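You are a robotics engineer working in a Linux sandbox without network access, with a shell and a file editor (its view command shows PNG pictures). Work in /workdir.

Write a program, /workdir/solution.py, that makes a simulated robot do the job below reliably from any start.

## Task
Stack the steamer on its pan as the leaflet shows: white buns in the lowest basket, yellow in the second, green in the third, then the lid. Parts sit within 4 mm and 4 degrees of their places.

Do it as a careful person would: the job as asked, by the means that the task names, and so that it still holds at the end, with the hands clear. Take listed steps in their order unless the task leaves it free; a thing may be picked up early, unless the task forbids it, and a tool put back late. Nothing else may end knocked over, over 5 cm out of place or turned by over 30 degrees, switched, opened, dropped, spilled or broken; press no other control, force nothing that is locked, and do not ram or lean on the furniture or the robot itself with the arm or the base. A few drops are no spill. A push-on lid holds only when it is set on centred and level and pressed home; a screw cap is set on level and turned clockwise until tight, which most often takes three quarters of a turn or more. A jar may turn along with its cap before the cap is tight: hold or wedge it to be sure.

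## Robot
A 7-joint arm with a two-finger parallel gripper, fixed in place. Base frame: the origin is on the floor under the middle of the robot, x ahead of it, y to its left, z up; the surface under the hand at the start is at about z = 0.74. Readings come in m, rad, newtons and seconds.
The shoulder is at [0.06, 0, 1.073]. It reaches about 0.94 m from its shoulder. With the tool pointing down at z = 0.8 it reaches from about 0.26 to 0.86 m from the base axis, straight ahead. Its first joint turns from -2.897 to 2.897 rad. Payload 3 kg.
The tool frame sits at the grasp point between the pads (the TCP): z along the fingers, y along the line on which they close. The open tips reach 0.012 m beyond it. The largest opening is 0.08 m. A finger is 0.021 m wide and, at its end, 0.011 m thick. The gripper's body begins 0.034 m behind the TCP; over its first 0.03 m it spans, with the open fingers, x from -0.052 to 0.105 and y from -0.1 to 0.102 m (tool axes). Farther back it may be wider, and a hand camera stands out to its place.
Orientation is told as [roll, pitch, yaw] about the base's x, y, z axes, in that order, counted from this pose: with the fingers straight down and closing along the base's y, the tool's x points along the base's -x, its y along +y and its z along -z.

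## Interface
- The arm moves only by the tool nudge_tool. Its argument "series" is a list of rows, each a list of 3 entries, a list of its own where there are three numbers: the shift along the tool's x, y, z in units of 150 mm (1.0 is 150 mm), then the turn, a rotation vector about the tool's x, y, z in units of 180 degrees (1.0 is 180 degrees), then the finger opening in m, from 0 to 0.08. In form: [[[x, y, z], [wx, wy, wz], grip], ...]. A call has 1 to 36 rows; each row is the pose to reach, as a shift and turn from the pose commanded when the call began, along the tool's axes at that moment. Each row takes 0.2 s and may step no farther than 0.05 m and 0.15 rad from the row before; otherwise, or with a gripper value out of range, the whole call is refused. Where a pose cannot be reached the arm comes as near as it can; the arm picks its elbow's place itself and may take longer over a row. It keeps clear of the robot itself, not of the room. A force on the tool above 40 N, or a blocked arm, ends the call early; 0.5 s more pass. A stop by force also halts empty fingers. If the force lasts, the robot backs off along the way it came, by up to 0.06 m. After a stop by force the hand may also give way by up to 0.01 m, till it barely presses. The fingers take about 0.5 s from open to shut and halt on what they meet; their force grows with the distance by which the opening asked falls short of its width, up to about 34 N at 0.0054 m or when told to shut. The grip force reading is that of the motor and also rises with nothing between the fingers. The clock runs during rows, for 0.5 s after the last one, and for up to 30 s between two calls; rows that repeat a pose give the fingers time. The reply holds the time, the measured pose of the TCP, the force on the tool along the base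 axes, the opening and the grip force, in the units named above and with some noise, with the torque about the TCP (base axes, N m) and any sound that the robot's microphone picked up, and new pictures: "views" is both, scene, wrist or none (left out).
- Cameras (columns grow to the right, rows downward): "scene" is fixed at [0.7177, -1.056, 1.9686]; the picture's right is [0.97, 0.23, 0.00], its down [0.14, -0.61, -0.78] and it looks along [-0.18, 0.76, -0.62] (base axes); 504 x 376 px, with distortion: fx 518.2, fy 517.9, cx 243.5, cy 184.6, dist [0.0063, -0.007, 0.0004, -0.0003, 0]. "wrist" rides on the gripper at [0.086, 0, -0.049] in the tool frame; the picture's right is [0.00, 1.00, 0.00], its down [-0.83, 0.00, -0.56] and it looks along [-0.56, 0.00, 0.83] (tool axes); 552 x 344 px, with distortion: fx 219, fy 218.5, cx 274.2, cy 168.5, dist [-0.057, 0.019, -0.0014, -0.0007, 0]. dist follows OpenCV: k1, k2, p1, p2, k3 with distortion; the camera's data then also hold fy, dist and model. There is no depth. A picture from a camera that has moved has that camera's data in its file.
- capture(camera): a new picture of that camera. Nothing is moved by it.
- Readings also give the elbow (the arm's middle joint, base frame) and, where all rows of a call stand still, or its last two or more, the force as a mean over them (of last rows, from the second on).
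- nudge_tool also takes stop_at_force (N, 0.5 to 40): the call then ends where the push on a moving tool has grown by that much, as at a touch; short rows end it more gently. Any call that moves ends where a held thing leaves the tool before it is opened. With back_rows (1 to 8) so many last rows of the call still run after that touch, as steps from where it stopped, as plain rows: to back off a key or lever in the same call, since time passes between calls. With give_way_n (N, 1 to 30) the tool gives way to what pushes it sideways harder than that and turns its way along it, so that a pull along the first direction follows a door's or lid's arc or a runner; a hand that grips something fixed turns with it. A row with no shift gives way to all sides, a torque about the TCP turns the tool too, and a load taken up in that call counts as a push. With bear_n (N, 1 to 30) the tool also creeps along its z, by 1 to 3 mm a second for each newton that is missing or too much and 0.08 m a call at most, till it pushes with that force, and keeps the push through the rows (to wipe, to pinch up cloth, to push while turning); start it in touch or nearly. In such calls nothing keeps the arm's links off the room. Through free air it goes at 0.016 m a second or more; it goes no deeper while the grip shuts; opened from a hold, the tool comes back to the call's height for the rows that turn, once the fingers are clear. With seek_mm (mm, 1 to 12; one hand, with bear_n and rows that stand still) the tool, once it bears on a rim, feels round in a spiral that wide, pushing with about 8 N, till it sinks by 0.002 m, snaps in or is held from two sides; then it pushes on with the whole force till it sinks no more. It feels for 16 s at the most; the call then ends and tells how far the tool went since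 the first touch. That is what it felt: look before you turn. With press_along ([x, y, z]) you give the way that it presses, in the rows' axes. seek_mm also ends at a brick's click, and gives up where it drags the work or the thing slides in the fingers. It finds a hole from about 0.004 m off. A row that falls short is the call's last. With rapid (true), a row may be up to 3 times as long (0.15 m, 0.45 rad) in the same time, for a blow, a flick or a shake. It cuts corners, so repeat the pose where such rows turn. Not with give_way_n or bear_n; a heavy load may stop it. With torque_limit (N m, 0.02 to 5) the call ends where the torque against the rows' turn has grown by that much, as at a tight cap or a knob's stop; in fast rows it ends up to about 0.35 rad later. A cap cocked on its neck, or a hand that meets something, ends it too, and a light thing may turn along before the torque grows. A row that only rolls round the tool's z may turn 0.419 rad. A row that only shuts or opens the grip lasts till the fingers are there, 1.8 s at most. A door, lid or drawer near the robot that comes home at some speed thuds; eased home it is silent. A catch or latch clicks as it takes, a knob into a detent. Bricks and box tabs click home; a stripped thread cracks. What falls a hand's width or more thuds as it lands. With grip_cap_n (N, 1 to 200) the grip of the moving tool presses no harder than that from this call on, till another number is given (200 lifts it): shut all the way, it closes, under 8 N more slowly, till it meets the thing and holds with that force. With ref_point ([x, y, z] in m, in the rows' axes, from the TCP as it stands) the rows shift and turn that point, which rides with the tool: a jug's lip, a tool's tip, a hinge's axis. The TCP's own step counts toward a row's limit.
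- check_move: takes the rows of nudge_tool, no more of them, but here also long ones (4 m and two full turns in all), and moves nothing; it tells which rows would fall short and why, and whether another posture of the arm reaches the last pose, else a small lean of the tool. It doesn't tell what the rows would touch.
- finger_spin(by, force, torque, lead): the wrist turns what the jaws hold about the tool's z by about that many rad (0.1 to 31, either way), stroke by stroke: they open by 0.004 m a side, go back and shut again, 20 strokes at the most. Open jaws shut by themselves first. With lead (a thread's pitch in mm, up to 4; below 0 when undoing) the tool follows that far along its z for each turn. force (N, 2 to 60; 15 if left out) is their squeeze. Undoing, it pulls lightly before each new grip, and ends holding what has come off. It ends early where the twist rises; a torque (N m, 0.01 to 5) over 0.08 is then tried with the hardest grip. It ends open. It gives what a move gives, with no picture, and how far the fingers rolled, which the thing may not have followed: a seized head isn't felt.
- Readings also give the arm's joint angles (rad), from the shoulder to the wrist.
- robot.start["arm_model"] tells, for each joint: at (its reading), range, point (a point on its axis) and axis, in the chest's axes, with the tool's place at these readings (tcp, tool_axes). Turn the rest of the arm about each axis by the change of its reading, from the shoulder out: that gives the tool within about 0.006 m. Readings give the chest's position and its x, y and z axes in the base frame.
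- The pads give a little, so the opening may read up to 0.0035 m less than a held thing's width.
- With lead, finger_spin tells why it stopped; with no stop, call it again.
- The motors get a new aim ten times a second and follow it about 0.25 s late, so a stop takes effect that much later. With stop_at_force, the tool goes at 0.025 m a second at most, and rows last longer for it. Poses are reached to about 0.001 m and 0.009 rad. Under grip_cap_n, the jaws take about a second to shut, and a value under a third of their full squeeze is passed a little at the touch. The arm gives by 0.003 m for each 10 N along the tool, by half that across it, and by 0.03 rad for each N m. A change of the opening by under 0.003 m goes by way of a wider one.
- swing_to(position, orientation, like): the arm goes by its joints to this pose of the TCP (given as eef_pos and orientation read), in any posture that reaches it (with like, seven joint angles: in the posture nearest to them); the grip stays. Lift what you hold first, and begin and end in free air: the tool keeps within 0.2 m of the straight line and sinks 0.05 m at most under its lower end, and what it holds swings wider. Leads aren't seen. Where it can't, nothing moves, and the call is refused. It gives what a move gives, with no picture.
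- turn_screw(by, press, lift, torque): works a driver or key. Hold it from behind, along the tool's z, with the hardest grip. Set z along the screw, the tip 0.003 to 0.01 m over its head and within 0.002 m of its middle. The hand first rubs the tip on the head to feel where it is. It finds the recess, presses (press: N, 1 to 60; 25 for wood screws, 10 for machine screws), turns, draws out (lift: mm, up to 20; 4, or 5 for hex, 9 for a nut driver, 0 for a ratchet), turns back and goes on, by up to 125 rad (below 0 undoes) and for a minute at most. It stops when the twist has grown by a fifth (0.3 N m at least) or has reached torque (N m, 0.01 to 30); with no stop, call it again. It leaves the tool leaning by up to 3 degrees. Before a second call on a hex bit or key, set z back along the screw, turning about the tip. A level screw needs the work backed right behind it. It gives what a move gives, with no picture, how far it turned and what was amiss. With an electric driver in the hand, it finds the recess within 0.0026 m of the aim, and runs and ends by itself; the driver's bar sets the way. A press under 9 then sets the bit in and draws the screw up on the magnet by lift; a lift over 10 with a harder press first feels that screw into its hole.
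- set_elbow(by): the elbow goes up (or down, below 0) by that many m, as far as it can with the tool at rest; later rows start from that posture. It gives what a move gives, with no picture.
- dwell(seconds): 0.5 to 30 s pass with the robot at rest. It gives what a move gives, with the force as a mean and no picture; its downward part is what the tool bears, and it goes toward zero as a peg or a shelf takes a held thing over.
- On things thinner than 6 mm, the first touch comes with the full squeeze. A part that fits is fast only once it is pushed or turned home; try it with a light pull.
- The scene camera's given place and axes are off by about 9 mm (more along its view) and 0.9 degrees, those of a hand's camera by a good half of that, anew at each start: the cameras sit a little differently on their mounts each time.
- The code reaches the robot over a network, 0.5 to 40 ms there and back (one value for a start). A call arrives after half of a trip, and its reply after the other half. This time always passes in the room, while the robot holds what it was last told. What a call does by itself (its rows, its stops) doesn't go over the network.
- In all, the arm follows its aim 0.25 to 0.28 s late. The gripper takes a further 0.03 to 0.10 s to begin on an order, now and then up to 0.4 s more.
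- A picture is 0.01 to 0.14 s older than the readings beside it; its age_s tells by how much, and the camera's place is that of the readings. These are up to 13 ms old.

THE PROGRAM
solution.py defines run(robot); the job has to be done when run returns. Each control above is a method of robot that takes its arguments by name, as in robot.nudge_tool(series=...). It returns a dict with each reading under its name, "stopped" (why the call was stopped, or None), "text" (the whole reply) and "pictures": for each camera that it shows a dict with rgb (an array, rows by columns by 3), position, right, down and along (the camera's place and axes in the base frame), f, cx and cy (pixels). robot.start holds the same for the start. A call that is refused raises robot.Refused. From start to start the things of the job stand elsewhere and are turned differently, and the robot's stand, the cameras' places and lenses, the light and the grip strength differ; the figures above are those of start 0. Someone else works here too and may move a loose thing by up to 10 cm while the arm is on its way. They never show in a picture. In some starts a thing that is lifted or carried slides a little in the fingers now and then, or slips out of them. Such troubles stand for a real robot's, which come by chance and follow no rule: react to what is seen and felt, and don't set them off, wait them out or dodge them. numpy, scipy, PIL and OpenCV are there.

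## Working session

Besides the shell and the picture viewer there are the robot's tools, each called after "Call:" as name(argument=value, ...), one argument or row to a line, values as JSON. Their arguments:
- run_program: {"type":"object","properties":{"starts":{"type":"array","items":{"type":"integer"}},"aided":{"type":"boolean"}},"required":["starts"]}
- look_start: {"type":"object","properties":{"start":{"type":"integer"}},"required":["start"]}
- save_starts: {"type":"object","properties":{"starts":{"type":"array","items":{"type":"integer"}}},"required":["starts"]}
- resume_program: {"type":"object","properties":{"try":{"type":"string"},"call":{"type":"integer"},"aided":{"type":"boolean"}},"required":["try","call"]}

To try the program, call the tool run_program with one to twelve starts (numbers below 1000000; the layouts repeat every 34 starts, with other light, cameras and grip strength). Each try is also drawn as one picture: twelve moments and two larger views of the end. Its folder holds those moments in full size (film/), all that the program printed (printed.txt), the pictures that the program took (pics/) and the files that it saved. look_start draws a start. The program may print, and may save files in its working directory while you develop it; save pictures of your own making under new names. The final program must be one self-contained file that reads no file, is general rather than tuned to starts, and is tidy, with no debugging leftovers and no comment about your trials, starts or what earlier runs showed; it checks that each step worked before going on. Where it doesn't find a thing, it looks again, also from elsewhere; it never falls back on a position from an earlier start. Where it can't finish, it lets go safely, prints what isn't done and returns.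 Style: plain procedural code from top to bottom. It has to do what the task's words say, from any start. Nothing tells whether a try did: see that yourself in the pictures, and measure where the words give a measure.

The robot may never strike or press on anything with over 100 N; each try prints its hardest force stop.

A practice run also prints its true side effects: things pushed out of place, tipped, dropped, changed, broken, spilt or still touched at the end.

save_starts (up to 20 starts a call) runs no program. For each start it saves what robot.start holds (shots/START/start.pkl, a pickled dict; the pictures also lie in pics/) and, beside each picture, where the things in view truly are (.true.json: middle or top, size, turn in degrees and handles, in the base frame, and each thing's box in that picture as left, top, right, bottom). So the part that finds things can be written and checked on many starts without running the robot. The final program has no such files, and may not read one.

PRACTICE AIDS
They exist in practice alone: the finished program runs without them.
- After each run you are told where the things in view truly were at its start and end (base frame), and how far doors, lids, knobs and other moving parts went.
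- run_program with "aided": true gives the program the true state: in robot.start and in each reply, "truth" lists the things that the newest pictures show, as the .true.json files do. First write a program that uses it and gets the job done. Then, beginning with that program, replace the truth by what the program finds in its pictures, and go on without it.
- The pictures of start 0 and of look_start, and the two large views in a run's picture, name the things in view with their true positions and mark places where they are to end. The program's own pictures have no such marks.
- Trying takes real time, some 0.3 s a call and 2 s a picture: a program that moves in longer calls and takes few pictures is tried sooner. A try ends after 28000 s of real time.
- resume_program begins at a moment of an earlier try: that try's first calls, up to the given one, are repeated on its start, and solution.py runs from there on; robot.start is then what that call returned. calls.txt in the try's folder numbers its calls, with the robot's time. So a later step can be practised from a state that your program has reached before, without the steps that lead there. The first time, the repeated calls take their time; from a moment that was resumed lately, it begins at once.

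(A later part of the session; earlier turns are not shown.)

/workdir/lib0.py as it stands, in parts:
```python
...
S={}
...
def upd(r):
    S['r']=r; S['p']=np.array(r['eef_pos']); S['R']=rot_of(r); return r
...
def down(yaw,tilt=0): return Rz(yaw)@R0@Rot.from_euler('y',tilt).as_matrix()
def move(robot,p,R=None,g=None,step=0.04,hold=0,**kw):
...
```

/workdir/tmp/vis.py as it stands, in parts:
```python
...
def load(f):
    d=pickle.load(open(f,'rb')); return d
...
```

Call:
run_program(
  starts=[0,2,4,5,8,10,14,15,23,25,28,31],
)

```text
start 0: the program ran to its end; ended at 18 s after 13 calls; force stops 0; side effects: none; picture: runs/007_start0/film.png
truly, at the start (base frame, m): steamer pan middle [0.269, 0.346, 0.775], turned -43.0 degrees; steamer basket middle [0.116, 0.466, 0.766], turned -42.0 degrees; white bun middle [0.324, 0.183, 0.756], turned -174.0 degrees; white bun middle [0.506, 0.272, 0.76], turned 5.0 degrees; white bun middle [0.719, 0.27, 0.756], turned 92.0 degrees; steamer basket middle [0.036, 0.808, 0.766], turned 87.0 degrees; yellow bun middle [0.456, 0.223, 0.76], turned -28.0 degrees; yellow bun middle [0.595, 0.245, 0.76], turned 63.0 degrees; yellow bun middle [0.506, 0.371, 0.76], turned 72.0 degrees; steamer basket middle [0.235, 0.651, 0.766], turned 57.0 degrees; green bun middle [0.541, 0.075, 0.756], turned -87.0 degrees; green bun middle [0.574, 0.435, 0.756], turned 57.0 degrees; green bun middle [0.656, 0.359, 0.756], turned -66.0 degrees; woven lid middle [0.447, 0.506, 0.763], turned -44.0 degrees; bun tray middle [0.506, 0.272, 0.746], turned -45.0 degrees; leaflet middle [0.627, 0.602, 0.873], turned -45.0 degrees
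truly, at the end (base frame, m): steamer pan middle [0.269, 0.346, 0.775], turned -43.0 degrees; steamer basket middle [0.116, 0.466, 0.766], turned -42.0 degrees; white bun middle [0.324, 0.183, 0.756], turned -174.0 degrees; white bun middle [0.506, 0.272, 0.76], turned 5.0 degrees; white bun middle [0.719, 0.27, 0.756], turned 92.0 degrees; steamer basket middle [0.036, 0.808, 0.766], turned 87.0 degrees; yellow bun middle [0.456, 0.223, 0.76], turned -28.0 degrees; yellow bun middle [0.595, 0.245, 0.76], turned 63.0 degrees; yellow bun middle [0.506, 0.371, 0.76], turned 72.0 degrees; steamer basket middle [0.235, 0.651, 0.766], turned 57.0 degrees; green bun middle [0.541, 0.075, 0.756], turned -87.0 degrees; green bun middle [0.574, 0.435, 0.756], turned 57.0 degrees; green bun middle [0.656, 0.359, 0.756], turned -66.0 degrees; woven lid middle [0.447, 0.506, 0.763], turned -44.0 degrees

start 2: the program ran to its end; ended at 18 s after 13 calls; force stops 0; side effects: none; picture: runs/007_start2/film.png
truly, at the start (base frame, m): steamer pan middle [0.292, 0.384, 0.775], turned -1.0 degrees; steamer basket middle [0.081, 0.374, 0.766], turned -11.0 degrees; white bun middle [0.429, 0.329, 0.756], turned 117.0 degrees; white bun middle [0.53, 0.331, 0.756], turned 174.0 degrees; white bun middle [0.585, 0.57, 0.76], turned 100.0 degrees; steamer basket middle [-0.213, 0.43, 0.766], turned -86.0 degrees; yellow bun middle [0.6, 0.418, 0.76], turned 50.0 degrees; yellow bun middle [0.685, 0.537, 0.756], turned -59.0 degrees; yellow bun middle [0.489, 0.573, 0.76], turned 148.0 degrees; steamer basket middle [0.082, 0.585, 0.766], turned 83.0 degrees; green bun middle [0.625, 0.318, 0.756], turned 178.0 degrees; green bun middle [0.504,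 0.432, 0.76], turned -92.0 degrees; green bun middle [0.451, 0.668, 0.756], turned 51.0 degrees; woven lid middle [0.301, 0.602, 0.763], turned -8.0 degrees
truly, at the end (base frame, m): steamer pan middle [0.292, 0.384, 0.775], turned -1.0 degrees; steamer basket middle [0.081, 0.374, 0.766], turned -11.0 degrees; white bun middle [0.429, 0.329, 0.756], turned 117.0 degrees; white bun middle [0.53, 0.331, 0.756], turned 174.0 degrees; white bun middle [0.585, 0.57, 0.76], turned 100.0 degrees; steamer basket middle [-0.213, 0.43, 0.766], turned -86.0 degrees; yellow bun middle [0.6, 0.418, 0.76], turned 50.0 degrees; yellow bun middle [0.685, 0.537, 0.756], turned -59.0 degrees; yellow bun middle [0.489, 0.573, 0.76], turned 148.0 degrees; steamer basket middle [0.082, 0.585, 0.766], turned 83.0 degrees; green bun middle [0.625, 0.318, 0.756], turned 178.0 degrees; green bun middle [0.504, 0.432, 0.76], turned -92.0 degrees; green bun middle [0.451, 0.668, 0.756], turned 51.0 degrees; woven lid middle [0.301, 0.602, 0.763], turned -8.0 degrees

start 4: the program ran to its end; ended at 20 s after 13 calls; force stops 0; side effects: none; picture: runs/007_start4/film.png
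truly, at the start (base frame, m): steamer pan middle [0.29, 0.383, 0.775], turned -2.0 degrees; steamer basket middle [0.06, 0.396, 0.766], turned 10.0 degrees; white bun middle [0.44, 0.41, 0.76], turned 0.0 degrees; white bun middle [0.51, 0.48, 0.76], turned 50.0 degrees; white bun middle [0.585, 0.563, 0.76], turned 151.0 degrees; steamer basket middle [-0.171, 0.54, 0.766], turned -131.0 degrees; yellow bun middle [0.566, 0.396, 0.76], turned 59.0 degrees; yellow bun middle [0.648, 0.479, 0.756], turned 120.0 degrees; yellow bun middle [0.545, 0.665, 0.756], turned 76.0 degrees; steamer basket middle [0.064, 0.608, 0.766], turned 177.0 degrees; green bun middle [0.466, 0.308, 0.756], turned -54.0 degrees; green bun middle [0.625, 0.679, 0.756], turned -110.0 degrees; green bun middle [0.492, 0.554, 0.76], turned 1.0 degrees; woven lid middle [0.269, 0.604, 0.763], turned -7.0 degrees; bun tray middle [0.51, 0.48, 0.746], turned 0.0 degrees
truly, at the end (base frame, m): steamer pan middle [0.29, 0.383, 0.775], turned -2.0 degrees; steamer basket middle [0.06, 0.396, 0.766], turned 10.0 degrees; white bun middle [0.44, 0.41, 0.76], turned 0.0 degrees; white bun middle [0.51, 0.48, 0.76], turned 50.0 degrees; white bun middle [0.585, 0.563, 0.76], turned 151.0 degrees; steamer basket middle [-0.171, 0.54, 0.766], turned -131.0 degrees; yellow bun middle [0.566, 0.396, 0.76], turned 59.0 degrees; yellow bun middle [0.648, 0.479, 0.756], turned 120.0 degrees; yellow bun middle [0.545, 0.665, 0.756], turned 76.0 degrees; steamer basket middle [0.064, 0.608, 0.766], turned 177.0 degrees; green bun middle [0.466, 0.308, 0.756], turned -54.0 degrees; green bun middle [0.625, 0.679, 0.756], turned -110.0 degrees; green bun middle [0.492, 0.554, 0.76], turned 1.0 degrees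; woven lid middle [0.269, 0.604, 0.763], turned -7.0 degrees

start 5: the program ran to its end; ended at 18 s after 13 calls; force stops 0; side effects: none; picture: runs/007_start5/film.png
truly, at the start (base frame, m): steamer pan middle [0.445, 0.191, 0.775], turned -45.0 degrees; steamer basket middle [0.277, 0.31, 0.766], turned -31.0 degrees; white bun middle [0.518, 0.004, 0.756], turned -72.0 degrees; white bun middle [0.748, 0.279, 0.756], turned 105.0 degrees; white bun middle [0.781, 0.095, 0.76], turned 55.0 degrees; steamer basket middle [0.263, 0.594, 0.766], turned 145.0 degrees; yellow bun middle [0.597, -0.095, 0.756], turned 39.0 degrees; yellow bun middle [0.795, 0.209, 0.756], turned 43.0 degrees; yellow bun middle [0.725, 0.158, 0.76], turned -43.0 degrees; steamer basket middle [0.436, 0.466, 0.766], turned 48.0 degrees; green bun middle [0.648, 0.032, 0.76], turned -47.0 degrees; green bun middle [0.593, 0.083, 0.76], turned -112.0 degrees; green bun middle [0.814, -0.03, 0.756], turned 177.0 degrees; woven lid middle [0.606, 0.344, 0.763], turned -47.0 degrees; bun tray middle [0.682, 0.095, 0.746], turned -45.0 degrees
truly, at the end (base frame, m): steamer pan middle [0.445, 0.191, 0.775], turned -45.0 degrees; steamer basket middle [0.277, 0.31, 0.766], turned -31.0 degrees; white bun middle [0.518, 0.004, 0.756], turned -72.0 degrees; white bun middle [0.748, 0.279, 0.756], turned 105.0 degrees; white bun middle [0.781, 0.095, 0.76], turned 55.0 degrees; steamer basket middle [0.263, 0.594, 0.766], turned 145.0 degrees; yellow bun middle [0.597, -0.095, 0.756], turned 39.0 degrees; yellow bun middle [0.795, 0.209, 0.756], turned 43.0 degrees; yellow bun middle [0.725, 0.158, 0.76], turned -43.0 degrees; steamer basket middle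 [0.436, 0.466, 0.766], turned 48.0 degrees; green bun middle [0.648, 0.032, 0.76], turned -47.0 degrees; green bun middle [0.593, 0.083, 0.76], turned -112.0 degrees; green bun middle [0.814, -0.03, 0.756], turned 177.0 degrees; woven lid middle [0.606, 0.344, 0.763], turned -47.0 degrees

start 8: the program ran to its end; ended at 10 s after 7 calls; force stops 0; side effects: none; picture: runs/007_start8/film.png
truly, at the start (base frame, m): steamer pan middle [0.23, 0.4, 0.775], turned 0.0 degrees; steamer basket middle [0.038, 0.384, 0.766], turned 4.0 degrees; white bun middle [0.362, 0.347, 0.756], turned -115.0 degrees; white bun middle [0.38, 0.464, 0.76], turned -93.0 degrees; white bun middle [0.535, 0.57, 0.76], turned 100.0 degrees; steamer basket middle [-0.192, 0.492, 0.766], turned -50.0 degrees; yellow bun middle [0.47, 0.418, 0.76], turned -78.0 degrees; yellow bun middle [0.553, 0.65, 0.756], turned 129.0 degrees; yellow bun middle [0.462, 0.538, 0.76], turned -66.0 degrees; steamer basket middle [0.038, 0.595, 0.766], turned 83.0 degrees; green bun middle [0.584, 0.322, 0.756], turned 129.0 degrees; green bun middle [0.639, 0.507, 0.756], turned 39.0 degrees; green bun middle [0.425, 0.66, 0.756], turned 180.0 degrees; woven lid middle [0.228, 0.61, 0.763], turned 0.0 degrees
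truly, at the end (base frame, m): steamer pan middle [0.23, 0.4, 0.775], turned 0.0 degrees; steamer basket middle [0.038, 0.384, 0.766], turned 4.0 degrees; white bun middle [0.362, 0.347, 0.756], turned -115.0 degrees; white bun middle [0.38, 0.464, 0.76], turned -93.0 degrees; white bun middle [0.535, 0.57, 0.76], turned 100.0 degrees; steamer basket middle [-0.192, 0.492, 0.766], turned -50.0 degrees; yellow bun middle [0.47, 0.418, 0.76], turned -78.0 degrees; yellow bun middle [0.553, 0.65, 0.756], turned 129.0 degrees; yellow bun middle [0.462, 0.538, 0.76], turned -66.0 degrees; steamer basket middle [0.038, 0.595, 0.766], turned 83.0 degrees; green bun middle [0.584, 0.322, 0.756], turned 129.0 degrees; green bun middle [0.639, 0.507, 0.756], turned 39.0 degrees; green bun middle [0.425, 0.66, 0.756], turned 180.0 degrees; woven lid middle [0.228, 0.61, 0.763], turned 0.0 degrees

start 10: the program ran to its end; ended at 19 s after 13 calls; force stops 0; side effects: none; picture: runs/007_start10/film.png
truly, at the start (base frame, m): steamer pan middle [0.188, 0.425, 0.775], turned -46.0 degrees; steamer basket middle [0.024, 0.578, 0.766], turned -51.0 degrees; white bun middle [0.273, 0.282, 0.756], turned 99.0 degrees; white bun middle [0.435, 0.343, 0.76], turned 5.0 degrees; white bun middle [0.534, 0.343, 0.76], turned 55.0 degrees; steamer basket middle [-0.075, 0.803, 0.766], turned 126.0 degrees; yellow bun middle [0.337, 0.353, 0.76], turned -34.0 degrees; yellow bun middle [0.588, 0.263, 0.756], turned -79.0 degrees; yellow bun middle [0.483, 0.529, 0.756], turned -60.0 degrees; steamer basket middle [0.196, 0.733, 0.766], turned 24.0 degrees; green bun middle [0.397, 0.094, 0.756], turned 78.0 degrees; green bun middle [0.647, 0.413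, 0.756], turned 57.0 degrees; green bun middle [0.548, 0.471, 0.756], turned -97.0 degrees; woven lid middle [0.351, 0.584, 0.763], turned -44.0 degrees; bun tray middle [0.435, 0.343, 0.746], turned -45.0 degrees; leaflet middle [0.516, 0.726, 0.873], turned -44.0 degrees
truly, at the end (base frame, m): steamer pan middle [0.188, 0.425, 0.775], turned -46.0 degrees; steamer basket middle [0.024, 0.578, 0.766], turned -51.0 degrees; white bun middle [0.273, 0.282, 0.756], turned 99.0 degrees; white bun middle [0.435, 0.343, 0.76], turned 5.0 degrees; white bun middle [0.534, 0.343, 0.76], turned 55.0 degrees; steamer basket middle [-0.075, 0.803, 0.766], turned 126.0 degrees; yellow bun middle [0.337, 0.353, 0.76], turned -34.0 degrees; yellow bun middle [0.588, 0.263, 0.756], turned -79.0 degrees; yellow bun middle [0.483, 0.529, 0.756], turned -60.0 degrees; steamer basket middle [0.196, 0.733, 0.766], turned 24.0 degrees; green bun middle [0.397, 0.094, 0.756], turned 78.0 degrees; green bun middle [0.647, 0.413, 0.756], turned 57.0 degrees; green bun middle [0.548, 0.471, 0.756], turned -97.0 degrees; woven lid middle [0.351, 0.584, 0.763], turned -44.0 degrees

start 14: the program ran to its end; ended at 18 s after 13 calls; force stops 0; side effects: none; picture: runs/007_start14/film.png
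truly, at the start (base frame, m): steamer pan middle [0.18, 0.45, 0.775], turned 0.0 degrees; white bun middle [0.426, 0.369, 0.756], turned -21.0 degrees; white bun middle [0.517, 0.374, 0.756], turned 129.0 degrees; white bun middle [0.491, 0.728, 0.756], turned 73.0 degrees; steamer basket middle [-0.242, 0.553, 0.766], turned -114.0 degrees; yellow bun middle [0.461, 0.49, 0.76], turned -42.0 degrees; yellow bun middle [0.325, 0.713, 0.756], turned -93.0 degrees; yellow bun middle [0.405, 0.717, 0.756], turned 73.0 degrees; steamer basket middle [-0.015, 0.64, 0.766], turned 80.0 degrees; green bun middle [0.308, 0.387, 0.756], turned -1.0 degrees; green bun middle [0.345, 0.55, 0.76], turned 84.0 degrees; green bun middle [0.497, 0.625, 0.76], turned -100.0 degrees; woven lid middle [0.2, 0.657, 0.763], turned -3.0 degrees; bun tray middle [0.415, 0.55, 0.746], turned 0.0 degrees
truly, at the end (base frame, m): steamer pan middle [0.18, 0.45, 0.775], turned 0.0 degrees; steamer basket middle [-0.031, 0.431, 0.766], turned 5.0 degrees; white bun middle [0.426, 0.369, 0.756], turned -21.0 degrees; white bun middle [0.517, 0.374, 0.756], turned 129.0 degrees; white bun middle [0.491, 0.728, 0.756], turned 73.0 degrees; steamer basket middle [-0.242, 0.553, 0.766], turned -114.0 degrees; yellow bun middle [0.461, 0.49, 0.76], turned -42.0 degrees; yellow bun middle [0.325, 0.713, 0.756], turned -93.0 degrees; yellow bun middle [0.405, 0.717, 0.756], turned 73.0 degrees; steamer basket middle [-0.015, 0.64, 0.766], turned 80.0 degrees; green bun middle [0.308, 0.387, 0.756], turned -1.0 degrees; green bun middle [0.345, 0.55, 0.76], turned 84.0 degrees; green bun middle [0.497, 0.625, 0.76], turned -100.0 degrees; woven lid middle [0.2, 0.657, 0.763], turned -3.0 degrees

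start 15: the program ran to its end; ended at 13 s after 10 calls; force stops 0; side effects: none; picture: runs/007_start15/film.png
truly, at the start (base frame, m): steamer pan middle [0.38, -0.193, 0.775], turned -86.0 degrees; steamer basket middle [0.378, 0.01, 0.766], turned -87.0 degrees; white bun middle [0.308, -0.54, 0.756], turned -168.0 degrees; white bun middle [0.308, -0.359, 0.756], turned -100.0 degrees; white bun middle [0.67, -0.385, 0.756], turned 34.0 degrees; steamer basket middle [0.454, 0.294, 0.766], turned 13.0 degrees; yellow bun middle [0.305, -0.46, 0.756], turned -30.0 degrees; yellow bun middle [0.413, -0.583, 0.756], turned -94.0 degrees; yellow bun middle [0.662, -0.518, 0.756], turned -121.0 degrees; steamer basket middle [0.563, 0.085, 0.766], turned -1.0 degrees; green bun middle [0.43, -0.485, 0.76], turned -56.0 degrees; green bun middle [0.534, -0.465, 0.76], turned -151.0 degrees; green bun middle [0.575, -0.379, 0.76], turned 74.0 degrees; woven lid middle [0.605, -0.207, 0.763], turned 178.0 degrees; bun tray middle [0.5, -0.415, 0.746], turned -90.0 degrees
truly, at the end (base frame, m): steamer pan middle [0.38, -0.193, 0.775], turned -86.0 degrees; steamer basket middle [0.378, 0.01, 0.766], turned -87.0 degrees; white bun middle [0.308, -0.54, 0.756], turned -168.0 degrees; white bun middle [0.308, -0.359, 0.756], turned -100.0 degrees; white bun middle [0.67, -0.385, 0.756], turned 34.0 degrees; steamer basket middle [0.454, 0.294, 0.766], turned 13.0 degrees; yellow bun middle [0.305, -0.46, 0.756], turned -30.0 degrees; yellow bun middle [0.413, -0.583, 0.756], turned -94.0 degrees; yellow bun middle [0.662, -0.518, 0.756], turned -121.0 degrees; steamer basket middle [0.563, 0.085, 0.766], turned -1.0 degrees;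 green bun middle [0.43, -0.485, 0.76], turned -56.0 degrees; green bun middle [0.534, -0.465, 0.76], turned -151.0 degrees; green bun middle [0.575, -0.379, 0.76], turned 74.0 degrees; woven lid middle [0.605, -0.207, 0.763], turned 178.0 degrees

start 23: the program ran to its end; ended at 10 s after 7 calls; force stops 0; side effects: none; picture: runs/007_start23/film.png
truly, at the start (base frame, m): steamer pan middle [0.23, 0.45, 0.775], turned 0.0 degrees; steamer basket middle [0.012, 0.408, 0.766], turned 11.0 degrees; white bun middle [0.455, 0.365, 0.756], turned 178.0 degrees; white bun middle [0.465, 0.55, 0.76], turned 50.0 degrees; white bun middle [0.507, 0.7, 0.756], turned 169.0 degrees; steamer basket middle [-0.193, 0.538, 0.766], turned -171.0 degrees; yellow bun middle [0.534, 0.353, 0.756], turned 15.0 degrees; yellow bun middle [0.535, 0.55, 0.76], turned 67.0 degrees; yellow bun middle [0.395, 0.62, 0.76], turned 117.0 degrees; steamer basket middle [0.034, 0.685, 0.766], turned 92.0 degrees; green bun middle [0.377, 0.356, 0.756], turned -121.0 degrees; green bun middle [0.395, 0.55, 0.76], turned 84.0 degrees; green bun middle [0.395, 0.702, 0.756], turned -132.0 degrees; woven lid middle [0.224, 0.661, 0.763], turned -3.0 degrees
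truly, at the end (base frame, m): steamer pan middle [0.23, 0.45, 0.775], turned 0.0 degrees; steamer basket middle [0.012, 0.408, 0.766], turned 11.0 degrees; white bun middle [0.455, 0.365, 0.756], turned 178.0 degrees; white bun middle [0.465, 0.55, 0.76], turned 50.0 degrees; white bun middle [0.507, 0.7, 0.756], turned 169.0 degrees; steamer basket middle [-0.193, 0.538, 0.766], turned -171.0 degrees; yellow bun middle [0.534, 0.353, 0.756], turned 15.0 degrees; yellow bun middle [0.535, 0.55, 0.76], turned 67.0 degrees; yellow bun middle [0.395, 0.62, 0.76], turned 117.0 degrees; steamer basket middle [0.034, 0.685, 0.766], turned 92.0 degrees; green bun middle [0.377, 0.356, 0.756], turned -121.0 degrees; green bun middle [0.395, 0.55, 0.76], turned 84.0 degrees; green bun middle [0.395, 0.702, 0.756], turned -132.0 degrees; woven lid middle [0.224, 0.661, 0.763], turned -3.0 degrees

start 25: the program ran to its end; ended at 14 s after 10 calls; force stops 0; side effects: none; picture: runs/007_start25/film.png
truly, at the start (base frame, m): steamer pan middle [0.424, -0.179, 0.775], turned -91.0 degrees; steamer basket middle [0.415, 0.055, 0.766], turned -100.0 degrees; white bun middle [0.48, -0.345, 0.76], turned -90.0 degrees; white bun middle [0.371, -0.34, 0.756], turned -39.0 degrees; white bun middle [0.609, -0.33, 0.76], turned -140.0 degrees; steamer basket middle [0.657, 0.249, 0.766], turned -143.0 degrees; yellow bun middle [0.496, -0.45, 0.76], turned -177.0 degrees; yellow bun middle [0.513, -0.582, 0.756], turned 54.0 degrees; yellow bun middle [0.715, -0.319, 0.756], turned -95.0 degrees; steamer basket middle [0.623, 0.011, 0.766], turned -4.0 degrees; green bun middle [0.411, -0.557, 0.756], turned -155.0 degrees; green bun middle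 [0.644, -0.573, 0.756], turned 94.0 degrees; green bun middle [0.717, -0.395, 0.756], turned 93.0 degrees; woven lid middle [0.677, -0.182, 0.763], turned -89.0 degrees; bun tray middle [0.55, -0.415, 0.746], turned -90.0 degrees
truly, at the end (base frame, m): steamer pan middle [0.424, -0.179, 0.775], turned -91.0 degrees; steamer basket middle [0.415, 0.055, 0.766], turned -100.0 degrees; white bun middle [0.48, -0.345, 0.76], turned -90.0 degrees; white bun middle [0.371, -0.34, 0.756], turned -39.0 degrees; white bun middle [0.609, -0.33, 0.76], turned -140.0 degrees; steamer basket middle [0.657, 0.249, 0.766], turned -143.0 degrees; yellow bun middle [0.496, -0.45, 0.76], turned -177.0 degrees; yellow bun middle [0.513, -0.582, 0.756], turned 54.0 degrees; yellow bun middle [0.715, -0.319, 0.756], turned -95.0 degrees; steamer basket middle [0.623, 0.011, 0.766], turned -4.0 degrees; green bun middle [0.411, -0.557, 0.756], turned -155.0 degrees; green bun middle [0.644, -0.573, 0.756], turned 94.0 degrees; green bun middle [0.717, -0.395, 0.756], turned 93.0 degrees; woven lid middle [0.677, -0.182, 0.763], turned -89.0 degrees

start 28: the program ran to its end; ended at 17 s after 11 calls; force stops 0; side effects: none; picture: runs/007_start28/film.png
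truly, at the start (base frame, m): steamer pan middle [0.35, 0.447, 0.775], turned -44.0 degrees; steamer basket middle [0.169, 0.553, 0.766], turned -48.0 degrees; white bun middle [0.437, 0.225, 0.756], turned 75.0 degrees; white bun middle [0.719, 0.234, 0.756], turned 108.0 degrees; white bun middle [0.642, 0.509, 0.756], turned 118.0 degrees; steamer basket middle [0.037, 0.799, 0.766], turned 29.0 degrees; yellow bun middle [0.566, 0.098, 0.756], turned 90.0 degrees; yellow bun middle [0.631, 0.347, 0.76], turned -29.0 degrees; yellow bun middle [0.591, 0.416, 0.76], turned -171.0 degrees; steamer basket middle [0.28, 0.715, 0.766], turned 45.0 degrees; green bun middle [0.535, 0.279, 0.76], turned -98.0 degrees; green bun middle [0.385, 0.283, 0.756], turned -141.0 degrees; green bun middle [0.751, 0.406, 0.756], turned 167.0 degrees; woven lid middle [0.498, 0.591, 0.763], turned -47.0 degrees
truly, at the end (base frame, m): steamer pan middle [0.35, 0.447, 0.775], turned -44.0 degrees; steamer basket middle [0.169, 0.553, 0.766], turned -48.0 degrees; white bun middle [0.437, 0.225, 0.756], turned 75.0 degrees; white bun middle [0.719, 0.234, 0.756], turned 108.0 degrees; white bun middle [0.642, 0.509, 0.756], turned 118.0 degrees; steamer basket middle [0.037, 0.799, 0.766], turned 29.0 degrees; yellow bun middle [0.566, 0.098, 0.756], turned 90.0 degrees; yellow bun middle [0.631, 0.347, 0.76], turned -29.0 degrees; yellow bun middle [0.591, 0.416, 0.76], turned -171.0 degrees; steamer basket middle [0.28, 0.715, 0.766], turned 45.0 degrees; green bun middle [0.535, 0.279, 0.76], turned -98.0 degrees; green bun middle [0.385, 0.283, 0.756], turned -141.0 degrees; green bun middle [0.751, 0.406, 0.756], turned 167.0 degrees; woven lid middle [0.498, 0.591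, 0.763], turned -47.0 degrees

start 31: the program ran to its end; ended at 18 s after 13 calls; force stops 0; side effects: none; picture: runs/007_start31/film.png
truly, at the start (base frame, m): steamer pan middle [0.552, 0.085, 0.775], turned -45.0 degrees; steamer basket middle [0.396, 0.199, 0.766], turned -49.0 degrees; white bun middle [0.676, -0.018, 0.76], turned 158.0 degrees; white bun middle [0.803, 0.016, 0.76], turned 16.0 degrees; white bun middle [0.911, 0.111, 0.756], turned 61.0 degrees; steamer basket middle [0.305, 0.466, 0.766], turned 151.0 degrees; yellow bun middle [0.705, -0.166, 0.756], turned 101.0 degrees; yellow bun middle [0.937, -0.116, 0.756], turned -63.0 degrees; yellow bun middle [0.893, 0.001, 0.76], turned -42.0 degrees; steamer basket middle [0.56, 0.365, 0.766], turned 37.0 degrees; green bun middle [0.809, -0.239, 0.756], turned 79.0 degrees; green bun middle [0.601, -0.079, 0.756], turned 10.0 degrees; green bun middle [0.826, 0.177, 0.756], turned -173.0 degrees; woven lid middle [0.706, 0.237, 0.763], turned -45.0 degrees
truly, at the end (base frame, m): steamer pan middle [0.552, 0.085, 0.775], turned -45.0 degrees; steamer basket middle [0.396, 0.199, 0.766], turned -49.0 degrees; white bun middle [0.676, -0.018, 0.76], turned 158.0 degrees; white bun middle [0.803, 0.016, 0.76], turned 16.0 degrees; white bun middle [0.911, 0.111, 0.756], turned 61.0 degrees; steamer basket middle [0.305, 0.466, 0.766], turned 151.0 degrees; yellow bun middle [0.705, -0.166, 0.756], turned 101.0 degrees; yellow bun middle [0.937, -0.116, 0.756], turned -63.0 degrees; yellow bun middle [0.893, 0.001, 0.76], turned -42.0 degrees; steamer basket middle [0.56, 0.365, 0.766], turned 37.0 degrees; green bun middle [0.809, -0.239, 0.756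], turned 79.0 degrees; green bun middle [0.601, -0.079, 0.756], turned 10.0 degrees; green bun middle [0.826, 0.177, 0.756], turned -173.0 degrees; woven lid middle [0.706, 0.237, 0.763], turned -45.0 degrees
```

```bash
cd /workdir; cat > tmp/truth.py <<'E'
import json,numpy as np
def truth(s):
    s%=34
    t=json.load(open(f'/workdir/shots/{s}/pics/000_scene.true.json'))['things']
    for x in json.load(open(f'/workdir/shots/{s}/pics/000_wrist.true.json'))['things']:
        if not any(y['centre']==x['centre'] for y in t): t.append(x)
    return t
if __name__=='__main__':
  for s in range(34):
    t=truth(s); P=lambda k:[np.array(x['centre'][:2]) for x in t if k(x['name'])]
    pan=P(lambda n:'pan' in n)[0]; buns=P(lambda n:n.endswith('bun')); bs=P(lambda n:'basket' in n); lid=P(lambda n:'lid' in n)[0]
    r=lambda p:round(np.hypot(p[0]-0.06,p[1]),2).item()
    g=P(lambda n:n=='green bun')
    print(s,'pan',r(pan),'lid',r(lid),'bask',[r(b) for b in bs],'buns',sorted(r(b) for b in buns)[:1],sorted(r(b) for b in buns)[-3:],'bun-pan',round(min(np.linalg.norm(b-pan) for b in buns),3),round(min(np.linalg.norm(b-pan) for b in g),3),'bb',round(min(np.linalg.norm(a-b) for a in buns for b in buns if a is not b),3),'bask-pan',round(min(np.linalg.norm(b-pan) for b in bs),3))
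E
python3 tmp/truth.py; python3 -c "
import sys; sys.path.insert(0,'tmp')
from vis import *
ims=[load(f'runs/007_start{s}/v{k}.pkl')['pic']['rgb'] for s,ks in [(0,(0,1,3)),(5,(0,1,3)),(10,(0,1,3)),(31,(0,1,3))] for k in ks]
cv2.imwrite('tmp/a.png',np.vstack([np.hstack(ims[i:i+3]) for i in range(0,12,3)])[:,:,::-1])"
```

```text
0 pan 0.4 lid 0.64 bask [0.47, 0.81, 0.67] buns [0.32] [0.67, 0.7, 0.71] bun-pan 0.172 0.318 bb 0.07 bask-pan 0.194
1 pan 0.4 lid 0.6 bask [0.37, 0.47, 0.56] buns [0.49] [0.71, 0.82, 0.86] bun-pan 0.157 0.158 bb 0.081 bask-pan 0.213
2 pan 0.45 lid 0.65 bask [0.37, 0.51, 0.59] buns [0.49] [0.77, 0.77, 0.82] bun-pan 0.148 0.217 bb 0.096 bask-pan 0.211
3 pan 0.46 lid 0.67 bask [0.44, 0.7, 0.64] buns [0.42] [0.75, 0.77, 0.83] bun-pan 0.164 0.164 bb 0.091 bask-pan 0.206
4 pan 0.45 lid 0.64 bask [0.4, 0.59, 0.61] buns [0.51] [0.77, 0.82, 0.88] bun-pan 0.152 0.191 bb 0.076 bask-pan 0.23
5 pan 0.43 lid 0.65 bask [0.38, 0.63, 0.6] buns [0.46] [0.74, 0.75, 0.76] bun-pan 0.183 0.183 bb 0.075 bask-pan 0.206
6 pan 0.41 lid 0.62 bask [0.38, 0.61, 0.6] buns [0.49] [0.77, 0.81, 0.85] bun-pan 0.161 0.206 bb 0.084 bask-pan 0.217
7 pan 0.47 lid 0.67 bask [0.57, 0.78, 0.74] buns [0.35] [0.65, 0.68, 0.76] bun-pan 0.216 0.291 bb 0.084 bask-pan 0.235
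8 pan 0.43 lid 0.63 bask [0.38, 0.55, 0.6] buns [0.46] [0.75, 0.77, 0.82] bun-pan 0.142 0.325 bb 0.08 bask-pan 0.193
9 pan 0.46 lid 0.66 bask [0.36, 0.58, 0.57] buns [0.56] [0.77, 0.78, 0.87] bun-pan 0.158 0.244 bb 0.086 bask-pan 0.217
10 pan 0.44 lid 0.65 bask [0.58, 0.81, 0.75] buns [0.35] [0.68, 0.68, 0.72] bun-pan 0.165 0.363 bb 0.087 bask-pan 0.224
11 pan 0.45 lid 0.64 bask [0.39, 0.63, 0.6] buns [0.48] [0.81, 0.83, 0.88] bun-pan 0.156 0.277 bb 0.071 bask-pan 0.215
12 pan 0.42 lid 0.63 bask [0.39, 0.53, 0.59] buns [0.47] [0.72, 0.74, 0.79] bun-pan 0.151 0.274 bb 0.071 bask-pan 0.187
13 pan 0.44 lid 0.63 bask [0.5, 0.78, 0.67] buns [0.32] [0.59, 0.68, 0.72] bun-pan 0.184 0.299 bb 0.07 bask-pan 0.232
14 pan 0.47 lid 0.67 bask [0.63, 0.64] buns [0.46] [0.76, 0.8, 0.85] bun-pan 0.143 0.143 bb 0.08 bask-pan 0.272
15 pan 0.37 lid 0.58 bask [0.32, 0.49, 0.51] buns [0.44] [0.68, 0.72, 0.79] bun-pan 0.181 0.269 bb 0.08 bask-pan 0.203
16 pan 0.45 lid 0.66 bask [0.7, 0.74] buns [0.34] [0.58, 0.67, 0.7] bun-pan 0.172 0.292 bb 0.072 bask-pan 0.292
17 pan 0.49 lid 0.71 bask [0.42, 0.58, 0.66] buns [0.49] [0.78, 0.81, 0.82] bun-pan 0.176 0.222 bb 0.084 bask-pan 0.204
18 pan 0.44 lid 0.65 bask [0.4, 0.51, 0.59] buns [0.5] [0.78, 0.83, 0.87] bun-pan 0.164 0.295 bb 0.116 bask-pan 0.207
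19 pan 0.38 lid 0.58 bask [0.31, 0.55, 0.57] buns [0.47] [0.71, 0.73, 0.81] bun-pan 0.202 0.331 bb 0.07 bask-pan 0.206
20 pan 0.46 lid 0.65 bask [0.39, 0.6, 0.61] buns [0.48] [0.77, 0.84, 0.87] bun-pan 0.155 0.155 bb 0.078 bask-pan 0.202
21 pan 0.46 lid 0.68 bask [0.5, 0.77, 0.7] buns [0.39] [0.64, 0.75, 0.77] bun-pan 0.134 0.349 bb 0.102 bask-pan 0.208
22 pan 0.52 lid 0.73 bask [0.6, 0.81, 0.79] buns [0.4] [0.76, 0.8, 0.82] bun-pan 0.181 0.306 bb 0.069 bask-pan 0.226
23 pan 0.48 lid 0.68 bask [0.41, 0.59, 0.69] buns [0.48] [0.73, 0.78, 0.83] bun-pan 0.174 0.174 bb 0.07 bask-pan 0.222
24 pan 0.45 lid 0.65 bask [0.56, 0.78, 0.74] buns [0.31] [0.67, 0.69, 0.7] bun-pan 0.196 0.285 bb 0.094 bask-pan 0.212
25 pan 0.41 lid 0.64 bask [0.36, 0.65, 0.56] buns [0.46] [0.74, 0.77, 0.82] bun-pan 0.169 0.364 bb 0.076 bask-pan 0.234
26 pan 0.44 lid 0.64 bask [0.4, 0.61, 0.61] buns [0.46] [0.74, 0.78, 0.84] bun-pan 0.155 0.282 bb 0.082 bask-pan 0.205
27 pan 0.43 lid 0.65 bask [0.38, 0.58, 0.58] buns [0.47] [0.78, 0.78, 0.86] bun-pan 0.146 0.146 bb 0.087 bask-pan 0.209
28 pan 0.53 lid 0.74 bask [0.56, 0.8, 0.75] buns [0.43] [0.7, 0.77, 0.8] bun-pan 0.168 0.168 bb 0.078 bask-pan 0.21
29 pan 0.48 lid 0.69 bask [0.53, 0.85, 0.72] buns [0.39] [0.62, 0.63, 0.72] bun-pan 0.208 0.211 bb 0.081 bask-pan 0.198
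30 pan 0.51 lid 0.72 bask [0.53, 0.71, 0.73] buns [0.43] [0.77, 0.79, 0.81] bun-pan 0.175 0.183 bb 0.069 bask-pan 0.205
31 pan 0.5 lid 0.69 bask [0.39, 0.53, 0.62] buns [0.55] [0.83, 0.86, 0.88] bun-pan 0.161 0.171 bb 0.091 bask-pan 0.193
32 pan 0.44 lid 0.64 bask [0.35, 0.53, 0.55] buns [0.42] [0.74, 0.83, 0.86] bun-pan 0.161 0.182 bb 0.079 bask-pan 0.198
33 pan 0.5 lid 0.71 bask [0.57, 0.8, 0.78] buns [0.42] [0.77, 0.79, 0.84] bun-pan 0.153 0.217 bb 0.071 bask-pan 0.215
```

View /workdir/tmp/a.png

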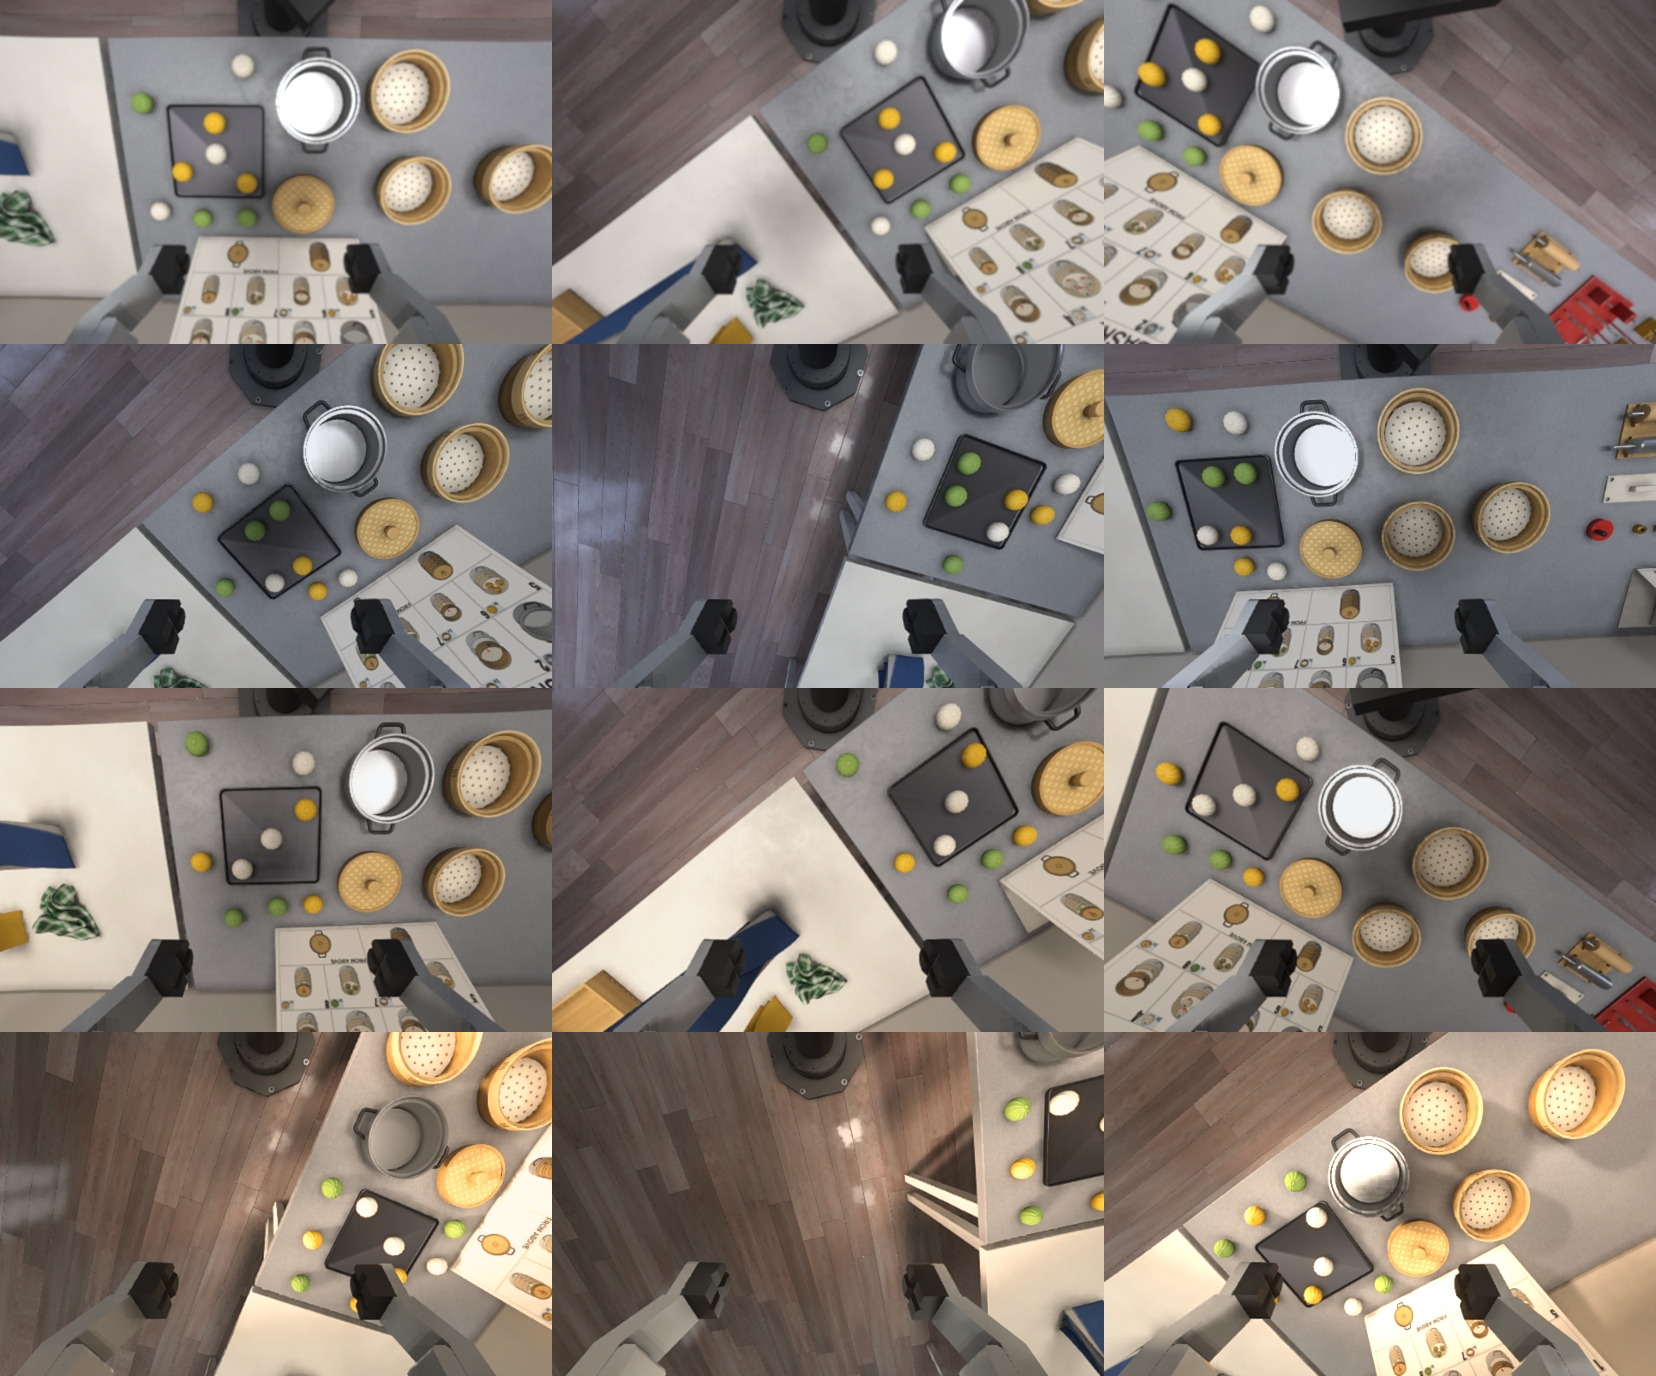

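```bash
cd /workdir
cat lib0.py > solution.py; cat >> solution.py <<'E'
def run(robot):
    upd(robot.start); S['g']=0.08
    np.set_printoptions(precision=4,suppress=True)
    r=robot.check_move(series=[[[-1,0,0],[0,0,0],0.08],[[-4,0,0],[0,0,0],0.08]]); print(r)
    r=robot.check_move(series=[[[-1,0,0],[0,0,0],0.08]]); print(r)
    # servo precision
    move(robot,[0.62,0.15,1.0],down(1.5))
    tgt=np.array([0.76,0.19,0.88])
    r=move(robot,tgt,down(3.0)); print('arr',S['p']-tgt,r['orientation'],r['joint angles'])
    for i in range(2):
        r=upd(robot.dwell(seconds=0.5)); print('dw',S['p']-tgt,r['orientation'])
    for i in range(3):
        r=move(robot,tgt,down(3.0),hold=1); print('corr',S['p']-tgt,r['orientation'])
    for t in [0,0.35,0.6,0.8]:
        R=down(np.pi-0.001,t)
        move(robot,[0.78,0.19,0.83],R,g=0.06)
        move(robot,[0.78,0.19,0.785],R)
        r=move(robot,[0.78,0.19,0.742],R,step=0.0015,stop_at_force=2)
        print('tilt',t,R[:,2],r['eef_pos'],r['contact_force'],r['wrist_torque'],r['joint angles'])
        move(robot,[0.78,0.19,0.83],R)
    move(robot,[0.72,0.19,0.9],down(1.5))
    for t in [-0.2,-0.35,-0.5]:
        R=down(0,t)
        move(robot,[0.78,0.19,0.83],R,g=0.06)
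        move(robot,[0.78,0.19,0.785],R)
        r=move(robot,[0.78,0.19,0.742],R,step=0.0015,stop_at_force=2)
        print('tilt',t,R[:,2],r['eef_pos'],r['contact_force'],r['wrist_torque'],r['joint angles'])
        move(robot,[0.78,0.19,0.83],R)
    print(r['text'])
E
```

```text
(no output)
```

Call:
run_program(
  starts=[1],
)

```text
start 1: the program ran to its end; ended at 70 s after 38 calls; force stops 0; side effects: none; picture: runs/008_start1/film.png
truly, at the start (base frame, m): steamer pan middle [0.379, -0.245, 0.775], turned -95.0 degrees; steamer basket middle [0.425, -0.037, 0.766], turned -85.0 degrees; white bun middle [0.343, -0.398, 0.756], turned 121.0 degrees; white bun middle [0.582, -0.429, 0.76], turned -156.0 degrees; white bun middle [0.644, -0.632, 0.756], turned -87.0 degrees; steamer basket middle [0.481, 0.218, 0.766], turned -132.0 degrees; yellow bun middle [0.43, -0.465, 0.76], turned -73.0 degrees; yellow bun middle [0.326, -0.618, 0.756], turned -60.0 degrees; yellow bun middle [0.69, -0.529, 0.756], turned 85.0 degrees; steamer basket middle [0.618, -0.027, 0.766], turned 93.0 degrees; green bun middle [0.339, -0.526, 0.756], turned -105.0 degrees; green bun middle [0.45, -0.386, 0.76], turned -96.0 degrees; green bun middle [0.667, -0.372, 0.756], turned -123.0 degrees; woven lid middle [0.611, -0.243, 0.763], turned -89.0 degrees; leaflet middle [0.819, -0.238, 0.873], turned -89.0 degrees
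truly, at the end (base frame, m): steamer pan middle [0.379, -0.245, 0.775], turned -95.0 degrees; steamer basket middle [0.425, -0.037, 0.766], turned -85.0 degrees; white bun middle [0.343, -0.398, 0.756], turned 121.0 degrees; white bun middle [0.582, -0.429, 0.76], turned -156.0 degrees; white bun middle [0.644, -0.632, 0.756], turned -87.0 degrees; steamer basket middle [0.483, 0.218, 0.766], turned -132.0 degrees; yellow bun middle [0.43, -0.465, 0.76], turned -73.0 degrees; yellow bun middle [0.326, -0.618, 0.756], turned -60.0 degrees; yellow bun middle [0.69, -0.529, 0.756], turned 85.0 degrees; steamer basket middle [0.618, -0.027, 0.766], turned 93.0 degrees; green bun middle [0.339, -0.526, 0.756], turned -105.0 degrees; green bun middle [0.45, -0.386, 0.76], turned -96.0 degrees; green bun middle [0.667, -0.372, 0.756], turned -123.0 degrees; woven lid middle [0.611, -0.243, 0.763], turned -89.0 degrees; leaflet middle [0.819, -0.238, 0.873], turned -89.0 degrees; finger guard middle [0.51, 0.515, 0.75], turned -90.0 degrees
-0.03] [0.145, 1.07, 0.161, 1.241, -0.188, 0.841, -2.794]
STOP stopped in row 23: the force on the tool changed by as much as was asked; the commanded pose now lies on the row's line, as far along as the tool got
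tilt 0.35 [ 0.3429 -0.0003 -0.9394] [0.7802, 0.1892, 0.7551] [0.1, -0.4, 1.1] [0.04, -0.02, 0.03] [0.216, 0.956, 0.031, 1.566, -0.377, 0.295, -2.571]
STOP stopped in row 22: the force on the tool changed by as much as was asked; the commanded pose now lies on the row's line, as far along as the tool got
tilt 0.6 [ 0.5646 -0.0006 -0.8253] [0.7795, 0.1898, 0.7559] [0.3, 0.4, 0.2] [-0.02, 0.02, 0.01] [0.45, 0.99, -0.286, 1.658, -0.52, -0.07, -2.251]
STOP stopped in row 3: the arm was blocked (forearm on something outside); the commanded pose is now the measured one
tilt 0.8 [ 0.7174 -0.0007 -0.6967] [0.7851, 0.1912, 0.8061] [-0.1, 0.4, 0.6] [-0.01, 0.0, -0.02] [0.764, 1.045, -0.674, 1.744, -0.452, -0.318, -2.044]
STOP stopped in row 23: the force on the tool changed by as much as was asked; the commanded pose now lies on the row's line, as far along as the tool got
tilt -0.2 [ 0.1987  0.     -0.9801] [0.779, 0.1907, 0.7541] [-0.9, 0.0, -0.4] [-0.02, -0.01, -0.01] [0.653, 1.063, -0.471, 1.436, 0.607, 0.586, -0.047]
STOP stopped in row 23: the force on the tool changed by as much as was asked; the commanded pose now lies on the row's line, as far along as the tool got
tilt -0.35 [ 0.3429  0.     -0.9394] [0.7806, 0.1915, 0.755] [-0.9, -0.7, 0.9] [0.03, 0.01, 0.05] [0.675, 1.044, -0.443, 1.534, 0.658, 0.353, -0.094]
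STOP stopped in row 21: the force on the tool changed by as much as was asked; the commanded pose now lies on the row's line, as far along as the tool got
tilt -0.5 [ 0.4794  0.     -0.8776] [0.781, 0.1904, 0.7557] [0.1, -0.5, 0.8] [-0.02, 0.0, -0.01] [0.646, 1.031, -0.363, 1.604, 0.672, 0.106, -0.131]
t: 68.6
eef_pos: [0.781, 0.1904, 0.7557]
orientation: [0.0, -0.506, 0.002]
contact_force: [0.1, -0.5, 0.8]
wrist_torque: [-0.02, 0.0, -0.01]
grip_width: 0.06
grip_force: 0.1
joint angles: [0.646, 1.031, -0.363, 1.604, 0.672, 0.106, -0.131]
elbow: [0.326, 0.1656, 1.1699]
joints allow a turn about the tool's z of: [2.443, -4.712]
chest position: [0.0001, -0.0001, 1.0731]
chest axes: [[1.0, 0.0, 0.0], [0.0, 1.0, 0.0], [0.0, 0.0, 1.0]]
hardest press of base, trunk or arm so far: 44 N
stops so far: 1
stopped in row 21: the force on the tool changed by as much as was asked; the commanded pose now lies on the row's line, as far along as the tool got
```

```bash
cd /workdir; head -14 runs/008_start1/printed.txt | cut -c1-900
```

```text
{'stopped': None, 'text': 'would fall short: row 2 (row 2: the arm is stretched; short by 0.229 m and 0.0 rad; no clear posture reaches the last pose from here)', 'would fall short': 'row 2 (row 2: the arm is stretched; short by 0.229 m and 0.0 rad; no clear posture reaches the last pose from here)', 'pictures': {}}
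{'stopped': None, 'text': 'every row is in reach', 'every row is in reach': '', 'pictures': {}}
arr [ 0.0014  0.0011 -0.0006] [0.002, 0.0, 3.0] [0.129, 0.777, 0.18, 1.422, -0.155, 0.956, -2.651]
dw [ 0.0016  0.0006 -0.0009] [0.002, 0.0, 2.997]
dw [ 0.0015  0.0007 -0.001 ] [0.002, 0.0, 2.997]
corr [0.0001 0.0003 0.    ] [0.002, 0.0, 2.997]
corr [ 0.0001  0.0003 -0.0001] [0.002, 0.0, 3.005]
corr [ 0.      0.0004 -0.0001] [0.002, 0.0, 2.997]
STOP stopped in row 25: the force on the tool changed by as much as was asked; the commanded pose now lies on the row's line, as far along as the tool got
tilt 0 [ 0.  0. -1.] [0.7804, 0.1904, 0.7522] [0.5, 0.4, 0.1] [-0.04, 0.01, -0.03] [0.145, 1.07, 0.161, 1.241, -0.188, 0.841, -2.794]
STOP stopped in row 23: the force on the tool changed by as much as was asked; the commanded pose now lies on the row's line, as far along as the tool got
tilt 0.35 [ 0.3429 -0.0003 -0.9394] [0.7802, 0.1892, 0.7551] [0.1, -0.4, 1.1] [0.04, -0.02, 0.03] [0.216, 0.956, 0.031, 1.566, -0.377, 0.295, -2.571]
STOP stopped in row 22: the force on the tool changed by as much as was asked; the commanded pose now lies on the row's line, as far along as the tool got
tilt 0.6 [ 0.5646 -0.0006 -0.8253] [0.7795, 0.1898, 0.7559] [0.3, 0.4, 0.2] [-0.02, 0.02, 0.01] [0.45, 0.99, -0.286, 1.658, -0.52, -0.07, -2.251]
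```

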